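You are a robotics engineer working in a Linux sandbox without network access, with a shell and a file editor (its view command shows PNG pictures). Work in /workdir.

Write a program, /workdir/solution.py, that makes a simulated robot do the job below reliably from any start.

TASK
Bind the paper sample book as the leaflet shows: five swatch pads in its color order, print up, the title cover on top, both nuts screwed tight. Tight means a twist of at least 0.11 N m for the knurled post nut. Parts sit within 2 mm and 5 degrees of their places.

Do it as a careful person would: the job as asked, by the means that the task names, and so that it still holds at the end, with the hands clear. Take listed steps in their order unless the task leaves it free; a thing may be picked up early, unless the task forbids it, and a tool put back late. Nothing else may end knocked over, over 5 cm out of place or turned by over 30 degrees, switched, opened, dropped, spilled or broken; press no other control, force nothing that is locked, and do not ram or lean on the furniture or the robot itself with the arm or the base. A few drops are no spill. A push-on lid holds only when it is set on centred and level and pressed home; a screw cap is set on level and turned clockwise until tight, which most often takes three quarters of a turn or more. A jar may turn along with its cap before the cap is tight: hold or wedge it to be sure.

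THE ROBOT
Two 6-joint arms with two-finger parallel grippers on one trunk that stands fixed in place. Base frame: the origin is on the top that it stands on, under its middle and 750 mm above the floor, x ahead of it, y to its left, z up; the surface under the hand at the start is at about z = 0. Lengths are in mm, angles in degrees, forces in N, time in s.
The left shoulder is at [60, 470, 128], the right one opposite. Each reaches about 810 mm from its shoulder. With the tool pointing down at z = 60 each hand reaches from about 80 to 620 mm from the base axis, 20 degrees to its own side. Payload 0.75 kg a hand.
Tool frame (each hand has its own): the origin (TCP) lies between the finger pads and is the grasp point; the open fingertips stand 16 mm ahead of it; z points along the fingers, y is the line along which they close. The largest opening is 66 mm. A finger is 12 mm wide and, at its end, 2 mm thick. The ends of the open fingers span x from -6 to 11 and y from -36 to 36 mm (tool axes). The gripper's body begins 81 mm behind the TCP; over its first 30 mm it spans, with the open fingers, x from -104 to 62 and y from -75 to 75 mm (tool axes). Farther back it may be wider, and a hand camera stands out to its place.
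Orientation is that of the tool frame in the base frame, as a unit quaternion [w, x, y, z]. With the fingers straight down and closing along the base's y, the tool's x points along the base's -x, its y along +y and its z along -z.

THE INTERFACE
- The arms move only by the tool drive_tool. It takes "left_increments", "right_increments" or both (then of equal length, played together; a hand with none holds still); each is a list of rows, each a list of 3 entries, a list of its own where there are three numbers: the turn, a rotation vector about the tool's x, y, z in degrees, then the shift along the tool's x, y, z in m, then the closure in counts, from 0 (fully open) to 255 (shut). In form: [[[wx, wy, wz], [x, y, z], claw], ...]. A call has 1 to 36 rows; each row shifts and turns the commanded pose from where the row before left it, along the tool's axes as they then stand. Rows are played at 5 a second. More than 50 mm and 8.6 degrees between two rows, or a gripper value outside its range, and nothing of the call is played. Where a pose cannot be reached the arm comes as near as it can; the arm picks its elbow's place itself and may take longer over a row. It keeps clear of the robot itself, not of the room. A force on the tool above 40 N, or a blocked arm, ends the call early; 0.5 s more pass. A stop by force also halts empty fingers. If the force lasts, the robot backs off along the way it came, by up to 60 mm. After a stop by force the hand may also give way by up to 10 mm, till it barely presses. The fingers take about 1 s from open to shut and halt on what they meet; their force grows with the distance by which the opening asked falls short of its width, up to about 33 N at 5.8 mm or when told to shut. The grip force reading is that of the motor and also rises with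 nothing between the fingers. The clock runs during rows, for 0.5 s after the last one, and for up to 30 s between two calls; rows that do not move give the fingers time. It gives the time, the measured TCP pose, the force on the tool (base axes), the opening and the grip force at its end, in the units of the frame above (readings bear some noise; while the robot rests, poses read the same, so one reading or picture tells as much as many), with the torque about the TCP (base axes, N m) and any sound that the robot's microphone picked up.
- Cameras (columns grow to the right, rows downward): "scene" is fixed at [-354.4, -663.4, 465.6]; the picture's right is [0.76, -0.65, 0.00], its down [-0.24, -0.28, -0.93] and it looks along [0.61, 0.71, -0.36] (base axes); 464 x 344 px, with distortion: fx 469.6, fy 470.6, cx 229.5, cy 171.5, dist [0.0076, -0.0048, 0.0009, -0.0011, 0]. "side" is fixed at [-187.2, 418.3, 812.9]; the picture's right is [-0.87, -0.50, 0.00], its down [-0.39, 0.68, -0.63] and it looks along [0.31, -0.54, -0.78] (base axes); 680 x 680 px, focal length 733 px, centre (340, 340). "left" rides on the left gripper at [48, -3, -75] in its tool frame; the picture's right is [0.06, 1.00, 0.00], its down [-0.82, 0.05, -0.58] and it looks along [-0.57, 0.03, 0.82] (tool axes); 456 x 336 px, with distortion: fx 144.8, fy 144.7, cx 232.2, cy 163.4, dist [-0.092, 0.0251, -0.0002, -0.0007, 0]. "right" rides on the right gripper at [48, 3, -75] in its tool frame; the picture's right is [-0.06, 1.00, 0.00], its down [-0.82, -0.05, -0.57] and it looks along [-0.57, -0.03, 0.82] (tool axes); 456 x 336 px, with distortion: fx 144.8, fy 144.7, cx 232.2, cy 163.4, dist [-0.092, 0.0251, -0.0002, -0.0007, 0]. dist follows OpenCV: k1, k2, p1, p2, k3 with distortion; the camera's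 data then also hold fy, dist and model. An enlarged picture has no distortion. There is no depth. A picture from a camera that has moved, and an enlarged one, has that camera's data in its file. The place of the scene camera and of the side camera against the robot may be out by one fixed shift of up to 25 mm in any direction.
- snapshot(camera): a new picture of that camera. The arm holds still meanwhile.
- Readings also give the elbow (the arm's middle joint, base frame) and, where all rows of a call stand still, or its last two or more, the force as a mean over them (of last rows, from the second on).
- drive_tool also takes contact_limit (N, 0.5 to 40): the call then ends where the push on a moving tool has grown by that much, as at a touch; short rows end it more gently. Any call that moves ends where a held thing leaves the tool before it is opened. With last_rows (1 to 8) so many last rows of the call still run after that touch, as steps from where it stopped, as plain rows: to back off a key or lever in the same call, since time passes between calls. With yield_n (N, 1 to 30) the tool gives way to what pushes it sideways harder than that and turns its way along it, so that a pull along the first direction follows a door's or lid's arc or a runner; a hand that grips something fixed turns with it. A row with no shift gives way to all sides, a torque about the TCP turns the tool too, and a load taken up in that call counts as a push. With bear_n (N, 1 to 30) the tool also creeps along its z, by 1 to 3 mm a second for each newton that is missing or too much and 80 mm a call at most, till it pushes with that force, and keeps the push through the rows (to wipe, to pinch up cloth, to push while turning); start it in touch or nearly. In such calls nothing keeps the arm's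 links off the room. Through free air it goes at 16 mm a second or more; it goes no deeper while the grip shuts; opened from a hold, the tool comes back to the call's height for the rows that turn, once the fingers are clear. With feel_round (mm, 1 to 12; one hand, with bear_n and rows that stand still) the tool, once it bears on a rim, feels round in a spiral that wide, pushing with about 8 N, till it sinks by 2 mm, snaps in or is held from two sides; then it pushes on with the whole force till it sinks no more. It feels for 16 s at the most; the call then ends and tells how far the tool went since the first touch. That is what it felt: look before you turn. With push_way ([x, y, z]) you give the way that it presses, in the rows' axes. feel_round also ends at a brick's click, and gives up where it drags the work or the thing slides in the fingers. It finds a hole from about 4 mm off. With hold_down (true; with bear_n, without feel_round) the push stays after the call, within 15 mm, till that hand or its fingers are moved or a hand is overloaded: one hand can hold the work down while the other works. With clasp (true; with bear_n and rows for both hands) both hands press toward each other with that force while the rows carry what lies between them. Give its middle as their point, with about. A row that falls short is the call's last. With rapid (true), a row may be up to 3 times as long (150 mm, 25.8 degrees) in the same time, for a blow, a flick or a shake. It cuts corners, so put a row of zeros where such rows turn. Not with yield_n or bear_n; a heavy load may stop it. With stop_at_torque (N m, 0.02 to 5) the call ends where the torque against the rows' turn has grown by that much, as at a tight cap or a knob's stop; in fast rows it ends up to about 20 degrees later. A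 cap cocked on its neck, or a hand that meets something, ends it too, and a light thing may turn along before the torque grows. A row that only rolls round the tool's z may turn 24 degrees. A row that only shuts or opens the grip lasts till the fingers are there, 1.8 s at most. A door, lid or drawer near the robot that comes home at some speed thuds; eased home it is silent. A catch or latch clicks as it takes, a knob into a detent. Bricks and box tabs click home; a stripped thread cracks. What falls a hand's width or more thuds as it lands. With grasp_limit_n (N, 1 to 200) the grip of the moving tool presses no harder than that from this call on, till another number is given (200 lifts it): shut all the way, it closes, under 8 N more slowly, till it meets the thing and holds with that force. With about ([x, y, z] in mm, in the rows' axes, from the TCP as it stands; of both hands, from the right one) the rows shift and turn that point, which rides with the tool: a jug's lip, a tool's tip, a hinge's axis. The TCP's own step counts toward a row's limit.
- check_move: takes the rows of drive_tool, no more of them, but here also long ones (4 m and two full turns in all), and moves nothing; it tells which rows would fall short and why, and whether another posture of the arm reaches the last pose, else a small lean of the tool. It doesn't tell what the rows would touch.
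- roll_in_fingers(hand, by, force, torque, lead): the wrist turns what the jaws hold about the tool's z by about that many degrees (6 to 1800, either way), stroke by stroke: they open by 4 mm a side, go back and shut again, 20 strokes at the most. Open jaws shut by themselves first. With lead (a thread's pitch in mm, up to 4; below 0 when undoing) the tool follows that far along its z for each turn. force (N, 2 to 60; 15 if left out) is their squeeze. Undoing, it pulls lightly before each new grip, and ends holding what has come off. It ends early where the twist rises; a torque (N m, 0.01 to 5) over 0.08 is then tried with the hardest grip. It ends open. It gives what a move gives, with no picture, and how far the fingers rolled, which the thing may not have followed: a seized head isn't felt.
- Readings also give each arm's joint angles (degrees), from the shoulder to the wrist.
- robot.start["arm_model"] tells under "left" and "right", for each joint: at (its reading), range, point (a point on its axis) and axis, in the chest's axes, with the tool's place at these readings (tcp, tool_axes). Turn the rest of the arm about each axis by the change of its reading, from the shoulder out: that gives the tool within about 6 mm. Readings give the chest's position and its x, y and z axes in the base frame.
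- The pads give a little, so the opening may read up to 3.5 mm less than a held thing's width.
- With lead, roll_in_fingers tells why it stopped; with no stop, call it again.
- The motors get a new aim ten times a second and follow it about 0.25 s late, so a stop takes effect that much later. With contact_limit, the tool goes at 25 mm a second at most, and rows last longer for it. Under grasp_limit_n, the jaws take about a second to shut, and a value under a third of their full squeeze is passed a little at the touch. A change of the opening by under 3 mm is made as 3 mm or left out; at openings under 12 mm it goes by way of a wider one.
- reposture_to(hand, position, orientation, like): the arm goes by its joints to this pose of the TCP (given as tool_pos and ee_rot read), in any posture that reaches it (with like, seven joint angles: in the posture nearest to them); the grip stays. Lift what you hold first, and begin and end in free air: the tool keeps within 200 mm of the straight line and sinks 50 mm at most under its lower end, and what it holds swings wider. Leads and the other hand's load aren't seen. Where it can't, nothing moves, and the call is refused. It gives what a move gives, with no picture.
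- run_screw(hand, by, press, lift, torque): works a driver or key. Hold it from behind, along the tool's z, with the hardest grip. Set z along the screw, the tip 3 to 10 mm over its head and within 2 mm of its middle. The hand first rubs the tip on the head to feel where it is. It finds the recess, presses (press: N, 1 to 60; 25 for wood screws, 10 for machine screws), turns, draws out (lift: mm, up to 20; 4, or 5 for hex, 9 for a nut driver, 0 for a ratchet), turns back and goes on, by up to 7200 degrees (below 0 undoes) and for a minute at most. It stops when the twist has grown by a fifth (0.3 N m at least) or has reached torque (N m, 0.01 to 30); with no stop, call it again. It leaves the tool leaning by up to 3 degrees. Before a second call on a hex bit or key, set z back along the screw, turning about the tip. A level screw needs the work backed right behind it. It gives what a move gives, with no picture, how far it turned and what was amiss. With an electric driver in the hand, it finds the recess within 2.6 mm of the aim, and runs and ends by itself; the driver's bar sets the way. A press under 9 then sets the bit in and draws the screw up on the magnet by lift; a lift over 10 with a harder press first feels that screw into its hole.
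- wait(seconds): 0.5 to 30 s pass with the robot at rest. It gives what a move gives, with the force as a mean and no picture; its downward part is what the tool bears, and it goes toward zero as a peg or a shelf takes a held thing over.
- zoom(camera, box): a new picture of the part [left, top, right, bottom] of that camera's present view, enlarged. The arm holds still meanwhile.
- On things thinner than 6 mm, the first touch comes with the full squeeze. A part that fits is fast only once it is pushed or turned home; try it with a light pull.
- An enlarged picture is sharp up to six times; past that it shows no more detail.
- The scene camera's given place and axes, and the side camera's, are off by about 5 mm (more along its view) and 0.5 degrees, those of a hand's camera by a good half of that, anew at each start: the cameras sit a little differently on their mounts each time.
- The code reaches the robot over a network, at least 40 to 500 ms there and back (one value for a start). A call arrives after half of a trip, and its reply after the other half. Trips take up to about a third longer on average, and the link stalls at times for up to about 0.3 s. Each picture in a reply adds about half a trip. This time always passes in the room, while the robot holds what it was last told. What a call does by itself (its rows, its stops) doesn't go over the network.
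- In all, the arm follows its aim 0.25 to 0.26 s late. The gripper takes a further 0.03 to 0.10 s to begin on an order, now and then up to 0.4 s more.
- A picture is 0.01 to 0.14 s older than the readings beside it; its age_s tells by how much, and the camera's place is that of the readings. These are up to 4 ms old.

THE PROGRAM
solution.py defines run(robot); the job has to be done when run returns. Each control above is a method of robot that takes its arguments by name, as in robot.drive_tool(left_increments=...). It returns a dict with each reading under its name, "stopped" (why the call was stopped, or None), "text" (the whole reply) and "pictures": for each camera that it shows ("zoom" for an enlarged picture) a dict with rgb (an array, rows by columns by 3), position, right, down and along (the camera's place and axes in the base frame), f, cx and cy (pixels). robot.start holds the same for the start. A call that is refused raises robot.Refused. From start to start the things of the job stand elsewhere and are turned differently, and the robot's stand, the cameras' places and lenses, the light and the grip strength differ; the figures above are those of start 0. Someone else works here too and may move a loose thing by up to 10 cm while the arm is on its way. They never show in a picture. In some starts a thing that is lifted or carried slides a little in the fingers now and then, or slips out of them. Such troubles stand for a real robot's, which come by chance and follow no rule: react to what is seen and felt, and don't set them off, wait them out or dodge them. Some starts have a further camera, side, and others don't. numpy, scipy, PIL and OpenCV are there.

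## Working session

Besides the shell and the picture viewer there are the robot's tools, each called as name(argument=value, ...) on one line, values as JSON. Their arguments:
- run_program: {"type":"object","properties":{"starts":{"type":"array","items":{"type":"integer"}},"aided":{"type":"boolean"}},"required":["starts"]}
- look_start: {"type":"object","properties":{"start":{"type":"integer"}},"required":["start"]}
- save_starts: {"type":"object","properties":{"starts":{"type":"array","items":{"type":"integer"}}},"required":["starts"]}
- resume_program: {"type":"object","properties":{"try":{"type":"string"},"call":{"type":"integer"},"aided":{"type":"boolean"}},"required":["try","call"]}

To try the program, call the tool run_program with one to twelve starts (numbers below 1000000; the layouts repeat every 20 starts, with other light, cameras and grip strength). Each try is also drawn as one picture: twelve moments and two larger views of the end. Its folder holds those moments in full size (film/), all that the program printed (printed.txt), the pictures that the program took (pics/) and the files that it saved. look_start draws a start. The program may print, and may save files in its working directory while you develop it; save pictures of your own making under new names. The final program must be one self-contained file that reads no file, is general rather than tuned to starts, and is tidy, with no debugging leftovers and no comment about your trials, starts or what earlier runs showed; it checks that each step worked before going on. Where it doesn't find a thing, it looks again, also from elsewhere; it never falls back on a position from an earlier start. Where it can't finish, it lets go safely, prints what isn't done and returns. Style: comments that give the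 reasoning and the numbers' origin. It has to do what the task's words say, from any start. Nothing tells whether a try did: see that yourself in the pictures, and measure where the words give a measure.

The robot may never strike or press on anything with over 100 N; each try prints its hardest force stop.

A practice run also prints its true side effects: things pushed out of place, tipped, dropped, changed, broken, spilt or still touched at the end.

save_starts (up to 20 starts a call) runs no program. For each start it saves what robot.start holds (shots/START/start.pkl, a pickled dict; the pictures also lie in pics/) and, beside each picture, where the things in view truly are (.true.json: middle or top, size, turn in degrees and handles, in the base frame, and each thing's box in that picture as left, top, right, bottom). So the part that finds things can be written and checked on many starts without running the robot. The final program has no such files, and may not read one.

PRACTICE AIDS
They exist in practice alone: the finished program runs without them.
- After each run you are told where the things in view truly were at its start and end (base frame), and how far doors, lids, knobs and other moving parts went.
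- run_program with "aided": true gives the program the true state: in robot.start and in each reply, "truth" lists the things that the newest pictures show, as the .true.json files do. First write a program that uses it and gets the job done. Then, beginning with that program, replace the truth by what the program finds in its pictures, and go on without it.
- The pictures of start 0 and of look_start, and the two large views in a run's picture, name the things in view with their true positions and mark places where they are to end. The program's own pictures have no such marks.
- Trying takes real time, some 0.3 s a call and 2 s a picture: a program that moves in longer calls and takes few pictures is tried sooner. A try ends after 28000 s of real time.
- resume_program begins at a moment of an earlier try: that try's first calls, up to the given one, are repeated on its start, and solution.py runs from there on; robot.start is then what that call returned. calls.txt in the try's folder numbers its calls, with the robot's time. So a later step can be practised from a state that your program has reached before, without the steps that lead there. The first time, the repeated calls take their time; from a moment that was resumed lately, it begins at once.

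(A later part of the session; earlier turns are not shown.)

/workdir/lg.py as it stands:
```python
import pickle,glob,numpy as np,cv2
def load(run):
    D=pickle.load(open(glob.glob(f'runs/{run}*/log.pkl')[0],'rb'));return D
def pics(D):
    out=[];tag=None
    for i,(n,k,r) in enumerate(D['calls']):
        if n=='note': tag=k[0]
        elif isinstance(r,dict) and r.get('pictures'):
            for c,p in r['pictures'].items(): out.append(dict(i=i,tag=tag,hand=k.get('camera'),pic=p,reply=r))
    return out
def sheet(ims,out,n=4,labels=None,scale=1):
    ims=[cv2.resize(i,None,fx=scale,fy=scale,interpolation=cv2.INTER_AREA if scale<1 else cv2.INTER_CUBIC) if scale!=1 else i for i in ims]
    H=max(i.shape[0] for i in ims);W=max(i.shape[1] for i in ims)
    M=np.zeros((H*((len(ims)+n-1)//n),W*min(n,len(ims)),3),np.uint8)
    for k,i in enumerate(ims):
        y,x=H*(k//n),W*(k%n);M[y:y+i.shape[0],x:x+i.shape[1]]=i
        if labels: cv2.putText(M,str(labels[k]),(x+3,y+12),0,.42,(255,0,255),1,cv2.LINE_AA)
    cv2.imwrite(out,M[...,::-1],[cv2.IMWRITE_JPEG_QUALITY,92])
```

```bash
cd /workdir && cat src/f_nut.py src/g_job.py
```

```text
# ---------------------------------------------------------------- the nuts

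NUT_IN_TOOL = np.array([2.2, 0, 12.5])      # on the axis of the last joint; the fingertips stay 3.5 mm clear


def nut_grasp(place, yaw, tilt=0):
    return pointing_down(place, yaw, tilt) @ pose(-NUT_IN_TOOL)


def bore_heading(nut):
    return np.degrees(np.arctan2(-nut[1, 2], -nut[0, 2]))


def is_lying(nut):
    return abs(nut[2, 2]) < 0.7


def examine_nut(hand, place, yaw, spotter):
    """Finds the nut near a place from above, and which end its bore is at. Returns its pose, or None."""
    end_on, other_sides = False, [40, -80]
    for _ in range(8):
        # A lying nut is looked at along its axis, from 20 mm further back, so that one end shows.
        hand.travel(hand.within_reach(pointing_down(place + (0, 0, 80), yaw) @ pose((20 * end_on, 0, 0))))
        spots, nut = spotter(hand.look(tag='nutwide')), None
        if spots:
            last, place = place, min(spots, key=lambda spot: np.linalg.norm(spot - place))
            P('  spot', place, len(spots))  #DEV
            if np.linalg.norm((place - last)[:2]) > 20:
                continue
            view = hand.look_closely(place, 'nut')
            nut = fit_nut(view, place)
        if nut is None:
            if not other_sides:
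                break
            yaw, end_on = yaw + other_sides.pop(0), False
            continue
        if apply(inverse(nut), view.camera[:3, 3])[2] > 0:
            nut = nut @ OTHER_END
        if end_on or not is_lying(nut):
            return nut if shows_bore(view, nut) else nut @ OTHER_END
        place, end_on = nut[:3, 3], True
        yaw = bore_heading(nut) + 180 * (not hand.clears(nut_grasp(place, bore_heading(nut))))
    return None


def take_nut(hand, nut, yaw, tilt):
    """Grips a nut by its knurl, with a last look from close by. Returns its pose in the fingers."""
    hand.grip(38)
    hand.travel(raised(nut_grasp(nut[:3, 3], yaw, tilt), 30))
    hand.hover(nut_grasp(nut[:3, 3], yaw, tilt), 18, [NUT_IN_TOOL], 2.0)
    seen = fit_nut(hand.look_closely(nut[:3, 3], 'nutnear'), nut[:3, 3])
    P('  near', None if seen is None else (seen - nut)[:3, 3])  #DEV
    if seen is None or np.linalg.norm((seen - nut)[:3, 3]) > 15:
        raise Trouble("the nut has moved")
    hand.sink(hand.hover(nut_grasp(seen[:3, 3], yaw, tilt), 18, [NUT_IN_TOOL], 1.0))
    held = inverse(hand.at) @ pose(seen[:3, 3], nut[:3, :3])
    held[1, 3] = 0
    hand.shut_on("nut", 2 * NUT_RADIUS, hand.HARDEST)
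    hand.rise()
    return held


class Post:
    """A post as one hand finds it in the posture for screwing (another posture shifts it by millimetres).

    A nut rests 3.3 mm deep on the post, and is home at 7.7 mm, after six turns."""

    STROKE = 180
    PRESS = 4                       # N: the arm's scatter would else lift the book out of its nest, which is 3 mm deep
    RUNNING = 0.09                  # N m: over a free nut's 0.02, under the 0.12 to 0.25 at which the fingers slip
    TIGHT, AIM = 0.11, 0.135        # the task's twist, and the same with a margin

    def __init__(self, book, hand, hole):
        self.hand, self.length = hand, POST_HEIGHT - book.height
        if hand not in book.measured:
            book.look_at(hand)
        book.pose_for(hand)
        hand.travel(self.station(book, hand, hole))
        self.view = hand.look(tag='top')
        ends = book.post_ends(hand, self.view)
        self.tip, self.bend = ends @ pose(hole), hand.bend.copy()
        self.upright = pose(turn=(ends @ book.grasp(hand))[:3, :3])
        self.nut = track_nut(hand.look_closely(self.tip[:3, 3], 'bare'), raised(self.tip, 1.5))
        if self.nut is None:
            self.tip = self.tip @ pose(find_tip(hand, self.tip))

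    @staticmethod
    def station(book, hand, hole):
        """The tool's pose for looking at a post."""
        return book.as_seen_by(hand) @ pose(hole + [0, 0, POST_HEIGHT + 43], book.grasp(hand)[:3, :3])

    def depth(self, nut):
        return -apply(inverse(self.tip) @ nut, BORE)[2]

    def set_nut(self, held):
        """Sets a held nut on the post, and starts its thread before letting go."""
        hand = self.hand
        hand.bend = self.bend.copy()

        def on_tip():
            return pose(self.tip[:3, 3]) @ self.upright @ pose(-apply(held, BORE))

        hand.travel(raised(on_tip(), 30))
        for _ in range(4):
            held = hand.holding_nut(held)
            hand.hover(on_tip(), 26, apply(held, [BORE]), 1.0)      # from here the tip shows beside the nut
            self.tip = self.tip @ pose(find_tip(hand, self.tip))
            hand.sink(hand.hover(on_tip(), 4, apply(held, [BORE]), 0.5), 5)
            hand.shake_toward(raised(on_tip(), -7))
            held = hand.holding_nut(held)
            P('  on post', self.depth(hand.at @ held), apply(inverse(self.tip) @ hand.at @ held, BORE), hand.force)  #DEV
            if self.depth(hand.at @ held) > 1.8:
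                hand.taken_at, self.nut = None, hand.at @ held
                hand.roll(120, self.PRESS)
                return
            hand.ease_off()
            hand.roll(-60)      # in case the thread has caught all the same
            hand.move(raised(hand.at, 30))
        raise Trouble("the nut's bore missed the post")

    def open(self):
        self.hand.ease_off()
        self.hand.grip(34)

    def regrip(self, ahead=0):
        """Opens, turns back, and brings the last joint's axis onto the post's for the next grip."""
        hand = self.hand
        self.open()
        back = self.upright @ pose(turn=(0, 0, ahead - 45))
        goal = pose((*self.nut[:2, 3], self.tip[2, 3] - self.length + FINGERTIP + 3)) @ back
        if hand.at[2, 3] > goal[2, 3] + 15:
            hand.travel(raised(goal, 18))
        else:
            hand.roll((hand.joints_for(goal) - hand.q)[5] * np.sign(hand.axes[5] @ hand.tool[:3, 2]))
        nut = track_nut(hand.look_closely(self.nut[:3, 3], 'open'), self.nut)
        if nut is None:
            raise Trouble("the nut is not on the post")
        self.nut = pose(nut[:3, 3])
        goal[:2, 3] += (nut[:3, 3] - apply(goal, NUT_IN_TOOL))[:2]
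        P('  nut at', nut[:3, 3], 'depth', self.depth(nut), 'in tool', (inverse(hand.at) @ nut)[:3, 3])  #DEV
        off = apply(hand.at, NUT_IN_TOOL) - apply(goal, NUT_IN_TOOL)
        if not (hand.run_in and np.linalg.norm(off[:2]) < 1.5 and abs(off[2]) < 2.5):
            hand.move(raised(hand.at, max(26 - off[2], 0)))     # run-ups swing wider than the fingers' room
            hand.sink(hand.hover(goal, 16, [NUT_IN_TOOL], 0.7))
            hand.ease_off()
            P('  centred', off, apply(hand.at, NUT_IN_TOOL) - apply(goal, NUT_IN_TOOL))  #DEV

    def torques(self, count, press=None):
        """Turns on in steps of 3 degrees, which add 0.02 N m each once the nut is down; reads the torque after each."""
        for _ in range(count):
            if self.hand.roll(3, press):
                break
            yield self.hand.reply[self.hand.hand + "_moment"][2]

    def tighten(self, friction):
        """Steps on with one grip. Gives the twist that was surely reached: the mean of the last few readings,
        less three times the scatter of that mean (0.025 N m for a single reading)."""
        readings, sure = [], 0.0
        for torque in self.torques(15, self.PRESS / 2):
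            readings.insert(0, torque - friction)
            count = np.arange(len(readings)) + 1
            sure = max(sure, np.max(np.cumsum(readings) / count - 0.075 / np.sqrt(count)))
            if sure > self.AIM:
                break
        P('  twists', np.array(readings[::-1]), sure, friction, self.hand.width)  #DEV
        return sure

    def screw(self):
        """Runs the nut down in half turns, and tightens it till the wrist reads enough torque."""
        hand, down, twist, grips = self.hand, False, 0.0, 0
        self.regrip()
        friction = np.mean(list(self.torques(8)))       # the joint's own, as the fingers are open
        for _ in range(36):
            # How well the fingers hold on the knurl changes with a period of 45 degrees, so each grip is placed anew.
            self.regrip(17 * grips % 45 if down else 0)
            hand.grip(0, hand.HARDEST)
            if not down:
                q = hand.q[5]  #DEV
                down = hand.roll(self.STROKE, self.PRESS, stop_at_torque=self.RUNNING) and self.depth(self.nut) > self.length - 2
                P('  roll', hand.q[5] - q, 'M', hand.reply[hand.hand + '_moment'][2], hand.width, hand.reply[hand.hand + '_grip_force'], (hand.reply['stopped'] or '')[:70])  #DEV
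                continue
            reached = self.tighten(friction)
            down, twist = reached > self.RUNNING / 2, max(twist, reached)
            grips += down
            if twist > self.AIM or (twist > self.TIGHT and grips > 5):
                self.open()
                hand.look_closely(self.nut[:3, 3], 'end')  #DEV
                print("A nut is screwed down with at least %.2f N m." % twist)
                return hand.let_go()
        raise Trouble("the nut does not get tight")


# ---------------------------------------------------------------- the job

class Job:
    ATTEMPTS = 8
    # Where a hand looks from (as for Hand.station): over its own half, the middle, back at the robot, ahead.
    LOOKOUTS = [Hand.PARKED, (220, 110, 200, 90), (190, 170, 200, 0), (280, 170, 230, 180)]
    NUT_LOOKOUTS = [(170, 60, 200, 180), (170, 160, 200, 180), (170, 130, 200, 90), (330, 160, 200, 90)] + LOOKOUTS
    HAND_OVER = (220, 0, 210)       # high enough for a gripper's body to swing over the posts
    READING = [(274, 100, 330, 168, -58), (280, 160, 340, 175, -54), (270, 120, 280, 158, -65)]

    def __init__(self, robot):
        self.robot, self.book = robot, Book()
        self.hands = [Hand(robot, "right"), Hand(robot, "left")]
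        self.hand = self.hands[0]       # the one at work; the other is parked
        self.leaflet = None
        self.survey = []                # the first picture of each hand
        self.cleared = []               # bare spots of the board, where parts have lain
        self.nuts = []                  # where loose nuts were seen
        self.no_nut = []                # places where something else looked like a nut
        self.to_do = ["reading the leaflet", "the five pads", "the title cover", "one nut", "the other nut"]

    def do(self):
        for hand in self.hands:
            hand.park()
        self.survey = [hand.look(tag='survey') for hand in self.hands]
        order, self.leaflet = self.insist(lambda again: self.search("the leaflet", read_leaflet, self.READING))
        print("The leaflet's order, from the bottom up:", ", ".join(order))
        parts = [Part(colour + " pad", colour, PAD) for colour in order] + [Part("title cover", "navy", COVER)]
        self.to_do[:3] = ["the " + part.name for part in parts]
        self.book.start_from(self.sighting("the back cover", self.book.find, False))
        for part in parts:
            P(part.name, self.hand.reply['clock'])  #DEV
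            self.insist(lambda again: part in self.book.parts or self.add(part, again))
            self.to_do.pop(0)
        self.nuts = self.insist(lambda again: self.find_nuts())
        # The post that needs the longer reach comes first, while its hand has the choice of the nuts.
        for hole in sorted(HOLES, key=lambda hole: -min(self.stretch(hand, hole) for hand in self.hands)):
            P('post', hole, self.hand.reply['clock'])  #DEV
            self.insist(lambda again: self.fasten(hole, again))
            self.to_do.pop(0)
        self.insist(lambda again: self.book.keep_in_nest(self.hand))

    def insist(self, step):
        for attempt in range(self.ATTEMPTS):
            try:
                return step(attempt > 0)
            except (Trouble, self.robot.Refused) as trouble:
                print("A step has to be done again:", trouble)
                P('TROUBLE', trouble)  #DEV
                self.hand.let_go()
        raise Trouble("no success in %d attempts" % self.ATTEMPTS)

    def use(self, hand):
        if hand is not self.hand:
            self.hand.park()
        self.hand = hand
        return hand

    def search(self, what, finder, lookouts=LOOKOUTS):
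        """Looks from one place after another till the finder has found something."""
        for lookout in lookouts:
            for hand in sorted(self.hands, key=lambda hand: hand is not self.hand):
                if hand.reaches(hand.station(*lookout)):
                    self.use(hand).travel(hand.station(*lookout))
                    found = finder(hand.look(tag='search'))
                    if found is not None:
                        return found
        raise Trouble(what + " is nowhere to be seen")

    def before_leaflet(self, place):
        """What seems to lie behind the leaflet's foot, 47 mm down the sheet, is printed on it."""
        return unit(self.leaflet[:2, 2]) @ (place - apply(self.leaflet, (0, -47, 0)))[:2] > 15

    def sighting(self, what, finder, anew):
        """A thing's rough pose, from the first pictures if they show it."""

        def real(view):
            T = finder(view)
            return T if T is not None and self.before_leaflet(T[:3, 3]) else None

        found = [T for T in map(real, [] if anew else self.survey) if T is not None]
        return found[0] if found else self.search(what, real)

    def add(self, part, again):
        """Puts the next part on the book; after a mishap it may lie anywhere, and any way up."""
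        book = self.book
        height = BATTEN_TOP + part.thickness
        T = self.sighting("the " + part.name, lambda view: find_part(view, part, level(height))[0], again)
        T = flat(T, BACK_TOP + POST_HEIGHT if again else height)
        P('  sighted', T[:3, 3], heading(T))  #DEV
        place = (T if part.home is None else part.home)[:3, 3]
        hand = self.use(min(self.hands, key=lambda hand: hand.distance_to(place)))
        T, printed = hand.locate(part, T, book.grasps(hand))
        if part.home is None:
            part.home = flat(T, T[2, 3])
            self.cleared.append(np.r_[T[:2, 3], BOARD_TOP + 8])
        if not (printed and book.has_on_posts(hand, part, T)):
            if not printed or lean(T) > hand.ASKEW or book.is_under(T):
                self.lay_back(hand, part, T, printed)
                T = part.home
            if again and hand in book.measured:
                book.keep_in_nest(hand)
            if again or book.measured_by is not hand:
                book.measure(hand, book.look_at(hand))
            book.lower(hand, part, book.thread(hand, part, hand.pick(part, T, book.grasp(hand))))
        book.seat(hand, part)

    def lay_back(self, hand, part, T, printed):
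        """Brings a fallen part back to where it lay at first, print up. T is the pose of the face in view."""
        width, rest = part.size[1], np.eye(4)
        if lean(T) > 38:
            # No finger gets under its lower edge. It is taken by the upper one, and left to sink flat from 50 degrees.
            T = T if printed else T @ part.back
            up = np.sign(T[2, 1])
            edge = pose((0, up * (width / 2 - 6), -part.thickness / 2), (90 * up, 0, 0))
            held = hand.seize(part, T, [edge @ pose(turn=(0, 0, turn)) @ pose(turn=(0, tilt, 0)) @ pose((-4, 0, -10))
                                        for tilt in (0, -25, 25) for turn in (0, 180)], part.thickness)
            rest = pose((0, -16 * up, -part.thickness), (50 * up, 0, 0)) @ pose((0, up * width / 2, part.thickness))
        elif printed:
            held = hand.seize(part, T, self.book.grasps(hand, self.clear_of_posts(T)), width)
        else:
            held = self.turn_over(hand, part, T)
        hand.rise(hand.CLEAR + width)
        hand.set_down(hand.first_reached([home @ rest @ inverse(held) for home in (part.home, part.home @ HALF_TURN)]))
        hand.let_go()

    def clear_of_posts(self, T):
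        """Where to grip along a fallen part: off its middle, which leaves room for a second hand."""
        posts = apply(inverse(T) @ self.book.sighting, HOLES)[:, 0]
        return max((16, -16), key=lambda along: np.abs(posts - along).min())

    def turn_over(self, taker, part, T):
        """The other hand takes a part by its back, and holds it out with the print toward the taker.

        Returns the part's pose in the taker's fingers."""
        giver = self.use(next(hand for hand in self.hands if hand is not taker))
        T, _ = giver.locate(part, raised(T, 30), self.book.grasps(giver))
        along = self.clear_of_posts(T)
        held = giver.seize(part, T, self.book.grasps(giver, along), part.size[1]) @ part.back
        shown = pose(self.HAND_OVER, (-90 * taker.side, 0, 0))
        giver.rise(self.HAND_OVER[2])
        giver.move(shown @ inverse(held))
        try:
            T, _ = taker.locate(part, shown, self.book.grasps(taker, along), steepest=120)
            held = taker.seize(part, T, self.book.grasps(taker, along), part.size[1])
        except Trouble:
            taker.let_go()
            taker.park()
            raise
        taker.taken_at = taker.joints_for(taker.first_reached([part.home @ inverse(held), part.home @ HALF_TURN @ inverse(held)]))
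        giver.release()
        giver.let_go()
        self.use(taker)
        return held

    def stretch(self, hand, hole):
        """How far a hand has to reach to fit a post with a nut.

        Beyond 550 mm it is too unsteady for screwing; a nut can be fetched from 60 mm further."""
        to_nut = min(map(hand.distance_to, self.nuts), default=0)
        return max(hand.distance_to(apply(self.book.sighting, hole)), min(to_nut - 60, 540))

    @property
    def across(self):
        """The yaw for taking a nut: the fingers close along the board's edge, the camera is toward the robot."""
        return heading(self.book.sighting) + 90 * np.sign(self.book.sighting[:3, 1] @ -self.book.sighting[:3, 3])

    def loose_nuts(self, view):
        """The places of the nuts in a picture that aren't on a post, or None."""
        top, found = raised(self.book.as_seen_by(self.hand), self.book.height + 8), []
        for place in spot_nuts(view):
            on_top = view.on_plane(view.project(place), top)
            doubt = 0.13 * np.linalg.norm(apply(top, on_top) - view.camera[:3, 3])      # a bend of 7 degrees
            if amid_navy(view, place):
                place = apply(top, on_top)
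                if np.any(np.abs(on_top) > np.array(COVER) / 2):
                    continue
            if (np.linalg.norm(HOLES - on_top, axis=1).min() > doubt and self.before_leaflet(place)
                    and all(np.linalg.norm(place - other) > 25 for other in self.no_nut)
                    and min(hand.distance_to(place) for hand in self.hands) < 620):
                found.append(place)
        return found or None

    def find_nuts(self):
        try:
            return self.search("a nut", self.loose_nuts, self.NUT_LOOKOUTS)
        except Trouble:
            self.no_nut = []        # those places get another look
            raise

    def fasten(self, hole, again):
        """Fetches a nut for a post, unless it has one, and screws it tight."""
        hand = self.use(min(self.hands, key=lambda hand: self.stretch(hand, hole)))
        if again and hand in self.book.measured:
            self.book.keep_in_nest(hand)
        post = Post(self.book, hand, hole)
        if post.nut is None:
            self.nuts = sorted(self.nuts or self.loose_nuts(post.view) or self.find_nuts(), key=hand.distance_to)
            post.set_nut(self.fetch_nut(hand, self.nuts.pop(0)))
        post.screw()

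    def fetch_nut(self, taker, place):
        """Ends with a nut in the taker's fingers, gripped from straight above, its bore down.

        Any other nut is carried to a bare spot first; there it is tipped by 75 degrees at a time (the gripper's
        body allows +30 to -45), and falls the rest of a quarter turn by itself."""
        yaw = self.across
        for _ in range(8):
            hand = self.use(next((hand for hand in [taker] + self.hands if hand.gets_to(nut_grasp(place, yaw))), taker))
            nut = examine_nut(hand, place, yaw, self.loose_nuts)
            if nut is None:
                self.no_nut.append(place)
                raise Trouble("no nut is where one was seen")
            place, upright = nut[:3, 3], lean(nut) < 45
            outward = heading(self.book.sighting @ self.book.grasp(hand))
            bore = bore_heading(nut) if is_lying(nut) else outward
            P('  nut', place, nut[:3, 2], hand.hand)  #DEV
            if not upright and self.can_tip(hand, place, bore) and self.is_cleared(place):
                take_nut(hand, nut, bore, 30)
                yaw, goal = bore, nut_grasp(np.r_[place[:2], place[2] + 2 * (not is_lying(nut))], bore, -45)
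            else:
                # Close to the robot's stand only a leaning or turned gripper has room.
                yaws = (bore, bore + 180) if is_lying(nut) else self.across + np.array([0, -30, 30])
                grips = [(yaw, tilt) for tilt in (0, 15) for yaw in yaws]
                grip = next((grip for grip in grips if hand.clears(nut_grasp(place, *grip))), None)
                if grip is None:
                    raise Trouble("the nut lies out of reach")
                if upright and hand is taker and grip[1] == 0:
                    return take_nut(hand, nut, *grip)
                turn, yaw = (outward - bore, outward) if is_lying(nut) else (0, self.across)
                place = self.bare_spot(hand, grip[0] + turn, taker if upright else None, outward)
                goal = nut_grasp(place, grip[0] + turn, grip[1])
                take_nut(hand, nut, *grip)
            hand.set_down(goal)
            hand.let_go()
        raise Trouble("the nut does not come to stand on its bore")

    @staticmethod
    def can_tip(hand, place, yaw):
        return all(hand.gets_to(nut_grasp(place, yaw, tilt)) for tilt in (30, -45))

    def is_cleared(self, place):
        return any(np.linalg.norm((place - spot)[:2]) < 30 for spot in self.cleared)

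    def bare_spot(self, hand, yaw, taker, outward):
        """Where a hand can set a nut down, for the taker to pick it up or else for tipping it."""
        in_front = [apply(self.book.sighting, (x, -68, BOARD_TOP + 8 - BACK_TOP)) for x in (0, 45, -45)]
        for spot in sorted(self.cleared, key=hand.distance_to) + (in_front if taker else []):
            useful = taker.gets_to(nut_grasp(spot, self.across)) if taker else self.can_tip(hand, spot, outward)
            if useful and hand.gets_to(nut_grasp(spot, yaw)):
                return spot
        raise Trouble("there is no bare spot for the nut")


def run(robot):
    job = Job(robot)
    try:
        job.do()
    except (Trouble, robot.Refused) as trouble:
        print("Giving up:", trouble)
        P('GIVING UP', trouble)  #DEV
    for hand in sorted(job.hands, key=lambda hand: hand is not job.hand):
        try:
            hand.let_go()
            hand.park()
        except (Trouble, robot.Refused) as trouble:
            print("The %s hand could not be parked: %s" % (hand.hand, trouble))
    print("Not done: " + ", ".join(job.to_do) if job.to_do else "The book is bound.")
```

```bash
cd /workdir && cat src/dev.py src/x10.py tr.sh t20.py t1.py; ls runs/035_start307
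```

```text
import pickle as _pickle
_calls=[]
class _Log:
    def __init__(s, robot):
        s._r = robot; s.start = robot.start; s.Refused = robot.Refused; s.calls = _calls
    def __getattr__(s, name):
        def call(**k):
            try:
                r = getattr(s._r, name)(**k)
            except s.Refused as e:
                s.calls.append((name, k, str(e))); raise
            s.calls.append((name, k, r)); return r
        return call
    def note(s, *a):
        s.calls.append(('note', a, None))
        if a[0]=='hover': P('    hover',*a[1:])
_run = run
def run(robot):
    log = _Log(robot)
    try:
        _run(log)
    finally:
        open('trace.txt','w').write('\n'.join(_out)+'\n')
        _pickle.dump(dict(start=robot.start, calls=log.calls), open('log.pkl', 'wb'))
np.set_printoptions(suppress=True,linewidth=200)
_out=[]
def P(*a): _out.append('%4d '%len(_calls)+' '.join(str(np.round(x,2) if isinstance(x,(np.ndarray,float,np.floating)) else x) for x in a))

_rng=None
_thread=Book.thread
_dropped=set()
class Enough(Exception): pass
def truth_of(hand,part):
    r=hand.robot.zoom(camera='scene',box=[130,60,330,210]) if 0 else hand.reply
    for t in r.get('truth',[]):
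        if part.colour in t['name'] or (part.colour=='navy' and 'title' in t['name']): return {k:(np.round(v,1).tolist() if k!='name' else v) for k,v in t.items() if k in('name','centre','yaw','tilt')}
def thread(self,hand,part,held):
    if len(self.parts)>=_first and part.name not in _dropped:
        _dropped.add(part.name)
        hand.rise();T=self.pose_for(hand);on=pose((0,0,POST_HEIGHT+part.thickness));kind=_rng.choice(['high','high','low','low','way'])
        goal=raised(T@on@inverse(held),25)
        if kind=='way':
            f=_rng.uniform(.1,.5);g=raised(goal,hand.CLEAR-goal[2,3]);g[:2,3]+=f*(hand.at-g)[:2,3];hand.move(g)
        else: hand.travel(goal)
        if kind=='low':
            held=hand.holding(part,held);hand.hover(T@on@inverse(held)@pose((*_rng.normal(0,1.5,2),0)),4+_rng.uniform(0,8),apply(held,HOLES),1.5)
        hand.grip(56);hand.taken_at=None;hand.let_go()
        hand.travel(hand.within_reach(T@pose((0,0,POST_HEIGHT+17+70))@self.grasp(hand)));hand.look(tag='fallen')
        r=hand.robot.calls[-1][2]
        P('DROP',kind,len(self.parts),[{k:(np.round(v,1).tolist() if k!='name' else v) for k,v in t.items() if k in('name','centre','yaw','tilt')} for t in r.get('truth',[]) if part.colour in t['name'] or 'back' in t['name'] or (part.colour=='navy' and 'title' in t['name'])])
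        raise Trouble('dropped')
    return _thread(self,hand,part,held)
Book.thread=thread
def _nn(self): raise Enough()
Job.find_nuts=_nn
Job.ATTEMPTS=6
_r0=run
def run(robot):
    global _rng,_first
    _rng=np.random.default_rng(int(abs(sum(robot.start['left_tool_pos'])*10+robot.start['right_tool_pos'][0]*100)));_first=_rng.integers(0,3)
    try: _r0(robot)
    except Enough: pass
#!/bin/bash
# tr.sh RUN FROM TO [extra grep -v patterns]
awk -v a=$2 -v b=$3 '$1>=a && $1<=b' runs/$1/trace.txt | grep -v -E "${4:-NOTHING}" | cut -c1-170
from lg import *
import sys
# truth of chosen things over time, printed when it changes
run,names,a,b=sys.argv[1],sys.argv[2].split(','),int(sys.argv[3]),int(sys.argv[4])
D=load(run);last={}
for i,(n,k,r) in enumerate(D['calls']):
    if n=='zoom' and a<=i<=b:
        for t in r.get('truth',[]):
            key=t['name']
            if any(key.startswith(x) for x in names):
                v=np.array(t['centre']+[t['yaw'],t['tilt']*2])
                if 'nut' in key: v[3]=0
                if not any(np.abs(v-u).max()<2.5 for u in last.get(key,[])[-(2 if 'nut' in key else 1):]):
                    print(i,D['calls'][i-1][1][0],key[:8],t['centre'],t['yaw'],t['tilt']); last.setdefault(key,[]).append(v)
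from dv import *
import sys
D=load(sys.argv[1])
P=pics(D)
if len(sys.argv)>2: P=[p for p in P if eval(sys.argv[2],dict(i=p['i'],t=p['tag'],h=p['hand']))]
sheet([p['pic']['rgb'] for p in P],'v/t1.jpg',4 if len(P)<=16 else 6,[p['hand'][0]+' '+str(p['tag'])+' %d'%p['i'] for p in P],1 if len(P)<=16 else .66)
calls.txt
film
film.png
log.pkl
pics
printed.txt
solution.py
trace.txt
```

```bash
cd /workdir && for s in 307 215 300 304 310 301; do echo == $s; grep -E "DROP|TROUBLE|GIVING" runs/035_start$s/trace.txt | sed -e "s/'name': //g; s/'centre': //g; s/'yaw'//g; s/'tilt'//g" | cut -c1-210; done
```

```text
== 307
 135 DROP high 1 [{'green swatch pad', [272.0, -38.0, 46.0], : -86.0, : 58}, {'back cover', [274.0, -40.0, 38.0], : -86.0, : 0}]
 135 TROUBLE dropped
 293 DROP high 2 [{'yellow swatch pad', [258.0, -43.0, 35.0], : -87.0, : 0}, {'back cover', [274.0, -41.0, 38.0], : -87.0, : 0}]
 293 TROUBLE dropped
 435 DROP low 3 [{'orange swatch pad', [251.0, -40.0, 42.0], : -97.0, : 0}, {'back cover', [274.0, -39.0, 38.0], : -87.0, : 0}]
 435 TROUBLE dropped
 580 DROP low 4 [{'red swatch pad', [276.0, -39.0, 58.0], : -87.0, : 19}, {'back cover', [276.0, -39.0, 38.0], : -87.0, : 0}]
 580 TROUBLE dropped
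 742 DROP way 5 [{'title cover', [339.0, -37.0, 17.0], : -86.0, : 171}, {'back cover', [275.0, -40.0, 38.0], : -87.0, : 0}]
 742 TROUBLE dropped
 780 TROUBLE the fingers missed the title cover
 825 TROUBLE the fingers missed the title cover
 882 TROUBLE the fingers missed the title cover
 921 TROUBLE the left arm cannot reach [ 452. -192.  119.]
 949 TROUBLE the title cover is not where it was seen
 950 GIVING UP no success in 6 attempts
== 215
  77 DROP low 0 [{'purple swatch pad', [225.0, -41.0, 19.0], : -87.0, : 0}, {'back cover', [225.0, -41.0, 38.0], : -87.0, : 0}]
  77 TROUBLE dropped
 222 DROP low 1 [{'green swatch pad', [226.0, -41.0, 47.0], : -89.0, : 67}, {'back cover', [225.0, -41.0, 38.0], : -87.0, : 0}]
 222 TROUBLE dropped
 255 TROUBLE the left arm was stopped: stopped in row 3 (left hand): the held thing left the tool; the commanded pose is now the measured one
 291 TROUBLE the fingers missed the green pad
 326 TROUBLE the fingers missed the green pad
 361 TROUBLE the fingers missed the green pad
 407 TROUBLE the left arm was stopped: stopped in row 2 (left hand): the held thing left the tool; the commanded pose is now the measured one
 412 GIVING UP no success in 6 attempts
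== 300
 217 DROP high 2 [{'yellow swatch pad', [213.0, -46.0, 35.0], : -86.0, : 0}, {'back cover', [226.0, -41.0, 38.0], : -87.0, : 0}]
 217 TROUBLE dropped
 348 TROUBLE the right arm was stopped: stopped in row 25 (right hand): the held thing left the tool; the commanded pose is now the measured one
 415 TROUBLE the right arm was stopped: stopped in row 6 (right hand): the held thing left the tool; the commanded pose is now the measured one
 527 TROUBLE the left arm was stopped: stopped in row 9 (left hand): the held thing left the tool; the commanded pose is now the measured one
 668 DROP low 5 [{'title cover', [225.0, -40.0, 57.0], : -86.0, : 1}, {'back cover', [224.0, -40.0, 38.0], : -87.0, : 0}]
 668 TROUBLE dropped
== 304
 118 DROP high 1 [{'green swatch pad', [274.0, 10.0, 58.0], : -87.0, : 12}, {'back cover', [274.0, 9.0, 38.0], : -87.0, : 0}]
 118 TROUBLE dropped
 205 DROP way 2 [{'yellow swatch pad', [239.0, -76.0, 26.0], : -79.0, : 27}, {'back cover', [275.0, 9.0, 38.0], : -87.0, : 0}]
 205 TROUBLE dropped
 321 TROUBLE the right arm was stopped: stopped in row 9 (right hand): the held thing left the tool; the commanded pose is now the measured one
 451 DROP low 4 [{'red swatch pad', [276.0, 11.0, 59.0], : -87.0, : 20}, {'back cover', [276.0, 11.0, 38.0], : -87.0, : 0}]
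 451 TROUBLE dropped
 568 DROP high 5 [{'title cover', [276.0, 8.0, 62.0], : -87.0, : 15}, {'back cover', [276.0, 10.0, 38.0], : -87.0, : 0}]
 568 TROUBLE dropped
== 310
 134 DROP low 1 [{'green swatch pad', [191.0, -29.0, 28.0], : -104.0, : 179}, {'back cover', [226.0, -40.0, 38.0], : -87.0, : 0}]
 134 TROUBLE dropped
 319 DROP low 2 [{'yellow swatch pad', [226.0, -40.0, 53.0], : -85.0, : 52}, {'back cover', [226.0, -41.0, 38.0], : -87.0, : 0}]
 319 TROUBLE dropped
 485 DROP high 3 [{'orange swatch pad', [224.0, -42.0, 57.0], : -87.0, : 37}, {'back cover', [224.0, -41.0, 38.0], : -87.0, : 0}]
 485 TROUBLE dropped
 627 TROUBLE the left arm was stopped: stopped in row 22 (left hand): the held thing left the tool; the commanded pose is now the measured one
 700 TROUBLE the left arm was stopped: stopped in row 9 (left hand): the held thing left the tool; the commanded pose is now the measured one
 845 DROP low 5 [{'title cover', [226.0, -38.0, 63.0], : -87.0, : 15}, {'back cover', [226.0, -41.0, 38.0], : -87.0, : 0}]
 845 TROUBLE dropped
== 301
  61 DROP low 0 [{'purple swatch pad', [275.0, 9.0, 59.0], : -87.0, : 22}, {'back cover', [275.0, 10.0, 38.0], : -87.0, : 0}]
  61 TROUBLE dropped
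 203 DROP high 1 [{'green swatch pad', [276.0, 10.0, 58.0], : -87.0, : 12}, {'back cover', [276.0, 9.0, 38.0], : -87.0, : 0}]
 203 TROUBLE dropped
 289 DROP high 2 [{'yellow swatch pad', [271.0, 9.0, 51.0], : -87.0, : 45}, {'back cover', [276.0, 9.0, 38.0], : -87.0, : 0}]
 289 TROUBLE dropped
 439 DROP high 3 [{'orange swatch pad', [275.0, 9.0, 57.0], : -87.0, : 37}, {'back cover', [276.0, 10.0, 38.0], : -87.0, : 0}]
 439 TROUBLE dropped
 581 DROP high 4 [{'red swatch pad', [273.0, 14.0, 61.0], : -87.0, : 26}, {'back cover', [276.0, 10.0, 38.0], : -87.0, : 0}]
 581 TROUBLE dropped
 712 DROP low 5 [{'title cover', [272.0, 7.0, 62.0], : -86.0, : 15}, {'back cover', [276.0, 10.0, 38.0], : -86.0, : 0}]
 712 TROUBLE dropped
```

```bash
cd /workdir && ./tr.sh 035_start307 742 950 "hover|touch"; python3 t20.py 035_start307 title,back 730 950; python3 t1.py 035_start307 "735<i<950"
```

```text
 742 DROP way 5 [{'name': 'title cover', 'centre': [339.0, -37.0, 17.0], 'yaw': -86.0, 'tilt': 171}, {'name': 'back cover', 'centre': [275.0, -40.0, 38.0], 'yaw': -87.0, 
 742 TROUBLE dropped
 750   sighted [347.84 -33.03  65.2 ] 95.25
 754   part [ -5.86  -5.12 -47.74   2.14  -8.53   1.43] True False 8.79
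 759   part [-0.25 -1.52 -0.08 -0.53 -0.54 -0.08] True False 9.2
 765   part [ -3.    -1.24 -27.54  -1.7   -0.13  -1.43] True False 9.19
 769   part [-0.57 -0.07  0.12 -0.06 -0.06  0.01] True False 9.25
 775   seize 0.96 [ 0.62 -0.44  0.24  0.43 -0.11  0.09]
 777     in [ -0.19  -8.92 -30.19] [ 0.9  6.7 15.4]
 778     in [ -0.71 -15.62 -14.4 ] [ 8.  -1.1 17.9]
 779     in [ -1.57 -19.17  -8.86] [ 7.1  1.9 20.5]
 780   grip 0.0 25.9
 780 TROUBLE the fingers missed the title cover
 793   sighted [334.31 -51.91  65.2 ] 95.77
 797   part [ 12.32   9.01 -47.22   2.39 -10.32   0.3 ] True False 10.59
 802   part [ 0.83 -1.76 -0.38 -0.54  0.13  0.08] True False 10.35
 808   part [ -3.05  -1.11 -27.04  -1.87  -0.18  -1.57] True False 10.38
 814   part [-1.51 -0.77 -0.31  0.09  0.22  0.13] True False 10.15
 820   seize 1.0 [ 0.99  0.42 -0.06  0.08  0.    0.02]
 822     in [ 16.46 -15.55 -64.55] [  8.6 -16.9   2. ]
 823     in [  9.77 -11.58 -15.99] [ 3.  -0.2  7.3]
 824     in [  6.83 -12.45 -14.86] [ 15.6 -18.9  10. ]
 825   grip 0.0 3.5
 825 TROUBLE the fingers missed the title cover
 833   sighted [352.45 -37.44  65.2 ] -84.99
 838   part [  -3.85   -8.04  -47.38   15.6     2.48 -178.15] True False 10.14
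 843   part [  -1.25    0.66   -0.16   31.41    5.46 -177.13] False False 10.27
 849   part [  1.01  -1.55  -0.04 -31.12  -4.72 177.19] True False 9.88
 855   part [-0.76  1.53  0.07  0.6  -0.51  0.1 ] False False 10.48
 859   part [-0.13  0.13 -0.07 -0.08  0.21  0.05] True False 10.26
 865   part [ -2.76  -1.23 -27.12  -1.68  -0.28  -1.57] True False 10.41
 871   part [-0.71 -0.6  -0.15 -0.05  0.29  0.04] True False 10.12
 877   seize 1.0 [-0.    0.29  0.03  0.14  0.01  0.12]
 879     in [  7.09  -7.67 -23.65] [  8.1 -16.8   3.6]
 880     in [  2.47  -9.97 -18.85] [ 10.5 -16.6   7.8]
 881     in [ -1.86 -14.61  -9.06] [ 0.9  5.9 22.4]
 882   grip 0.0 5.4
 882 TROUBLE the fingers missed the title cover
 899   sighted [344.11 -38.13  65.2 ] 95.68
 903   part [  5.51  -3.36 -46.99   2.27 -10.83   0.68] True False 11.07
 908   part [ 0.08 -1.65 -0.21 -0.28 -0.62 -0.1 ] True False 11.62
 914   part [ -3.45  -0.74 -26.69  -1.92  -0.33  -1.6 ] True False 11.79
 920   part [ 144.43 -144.21   51.49    6.09  -46.84    5.34] False True 58.96
 921 TROUBLE the left arm cannot reach [ 452. -192.  119.]
 927   sighted [350.16 -40.86  65.2 ] -85.02
 932   part [  -0.19   -3.22  -46.77   17.12    2.64 -177.91] True False 11.12
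 937   part [-0.56  0.71 -0.31  0.13 -0.29  0.12] True False 11.43
 943   part [ -7.43 -22.42  -4.7   -4.1   25.46  -1.64] False False 14.36
 949 TROUBLE the title cover is not where it was seen
 950 GIVING UP no success in 6 attempts
731 still title co [385.0, -34.0, 21.0] -87.0 0
731 still back cov [275.0, -40.0, 38.0] -87.0 0
741 fallen title co [339.0, -37.0, 17.0] -86.0 171
787 search title co [345.0, -42.0, 18.0] -87.0 170
889 search back cov [273.0, -37.0, 38.0] -87.0 0
```

View /workdir/v/t1.jpg

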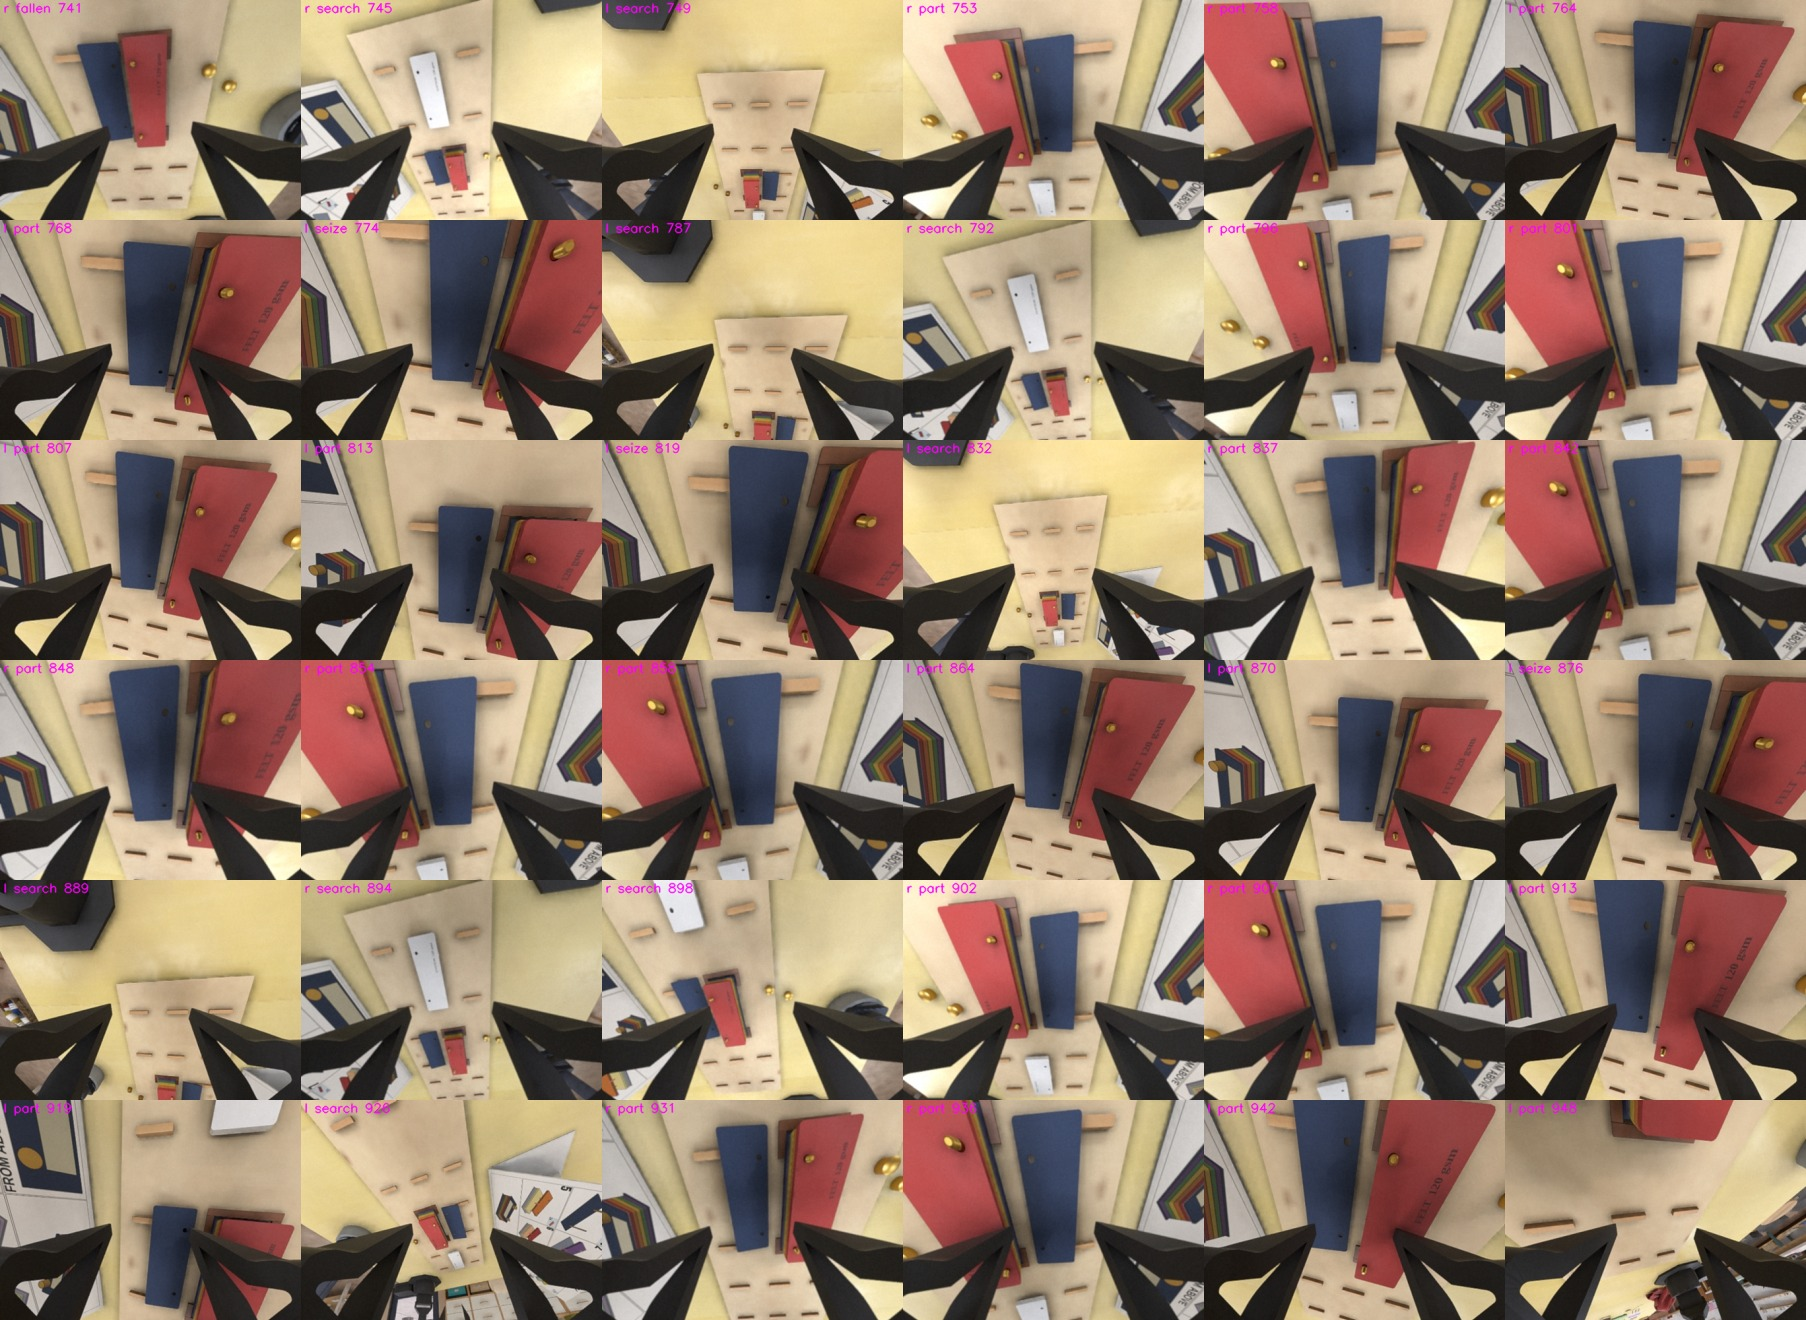

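```bash
cd /workdir && ./tr.sh 035_start215 222 412 "hover|touch"; python3 t20.py 035_start215 green,back 210 420; python3 t1.py 035_start215 "215<i<412"
```

```text
 222 DROP low 1 [{'name': 'green swatch pad', 'centre': [226.0, -41.0, 47.0], 'yaw': -89.0, 'tilt': 67}, {'name': 'back cover', 'centre': [225.0, -41.0, 38.0], 'yaw': -87
 222 TROUBLE dropped
 234   sighted [200.57 -43.35  65.2 ] -89.07
 239   part [ 23.47  -1.2  -13.49   1.03 -67.22   0.29] True True 67.23
 244   part [-5.24 -7.57  8.88 -0.78  0.24 -0.35] True True 66.99
 249   seize 0.89 [ 6.48  0.12 -7.09 -0.09 -1.15  0.66]
 251     in [  1.29   2.46 -22.  ] [  9.  -17.7   2.8]
 252     in [  0.9    1.16 -10.46] [  7.8 -15.6   1.6]
 253     in [-1.13  1.25 -1.95] [-2.6  5.4 -3.9]
 254   grip 6.9 27.7
 255 TROUBLE the left arm was stopped: stopped in row 3 (left hand): the held thing left the tool; the commanded pose is now the measured one
 271   sighted [200.17 -39.97  65.2 ] -88.85
 276   part [ 23.77  -4.82 -13.13   1.15 -66.69   0.24] True True 66.7
 281   part [-5.21 -7.47  8.67 -0.82  0.21 -0.29] True True 66.48
 286   seize 0.84 [ 7.22 -0.96 -5.68 -0.4  -1.4   0.74]
 288     in [ -0.21  -0.55 -17.18] [  8.5 -16.9   1.7]
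 289     in [-0.48 -1.29 -9.27] [  8.4 -16.4   1.1]
 290     in [-0.1   1.38 -1.7 ] [-1.4  2.7 -3.8]
 291   grip 0.0 3.7
 291 TROUBLE the fingers missed the green pad
 306   sighted [200.32 -43.24  65.2 ] -88.99
 311   part [ 23.86  -1.67 -12.99   0.99 -66.77   0.27] True True 66.78
 316   part [-5.59 -7.25  8.43 -0.75  0.31 -0.31] True True 66.46
 321   seize 0.77 [ 7.11 -0.74 -5.79 -0.51 -1.21  0.95]
 323     in [  0.65  -0.12 -16.32] [ 4.4 -7.9 -1. ]
 324     in [ -0.16  -0.91 -10.51] [  8.4 -17.3   1.8]
 325     in [-0.14  0.14 -0.67] [  8.4 -16.5   1.1]
 326   grip 0.0 0.1
 326 TROUBLE the fingers missed the green pad
 341   sighted [200.66 -42.99  65.2 ] -88.79
 346   part [ 23.21  -2.21 -13.16   1.28 -66.4    0.33] True True 66.42
 351   part [-5.22 -7.08  8.52 -0.75  0.26 -0.36] True True 66.15
 356   seize 0.83 [ 7.38 -0.97 -5.61 -0.78 -1.19  0.89]
 358     in [  0.9    1.3  -20.88] [ 5.  -8.6 -0.5]
 359     in [ 0.    0.02 -8.54] [  8.2 -16.6   2.1]
 360     in [-0.03  0.63 -0.91] [  7.1 -14.6   0.7]
 361   grip 0.0 0.0
 361 TROUBLE the fingers missed the green pad
 376   sighted [200.69 -43.11  65.2 ] -88.98
 381   part [ 23.32  -1.83 -13.28   0.85 -66.2    0.47] True True 66.2
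 386   part [-5.41 -7.45  8.69 -0.43  0.18 -0.19] True True 66.02
 391   seize 0.88 [ 6.79  0.51 -6.98 -0.63 -1.02  0.82]
 393     in [  2.19   1.24 -21.41] [  8.7 -16.6   1.5]
 394     in [ 0.84 -0.24 -9.04] [  9.  -16.6   2.6]
 395     in [-0.08 -0.2  -0.47] [  8.5 -16.2   0.8]
 396   grip 6.9 22.5
 407 TROUBLE the left arm was stopped: stopped in row 2 (left hand): the held thing left the tool; the commanded pose is now the measured one
 412 GIVING UP no success in 6 attempts
221 fallen green sw [226.0, -41.0, 47.0] -89.0 67
221 fallen back cov [225.0, -41.0, 38.0] -87.0 0
```

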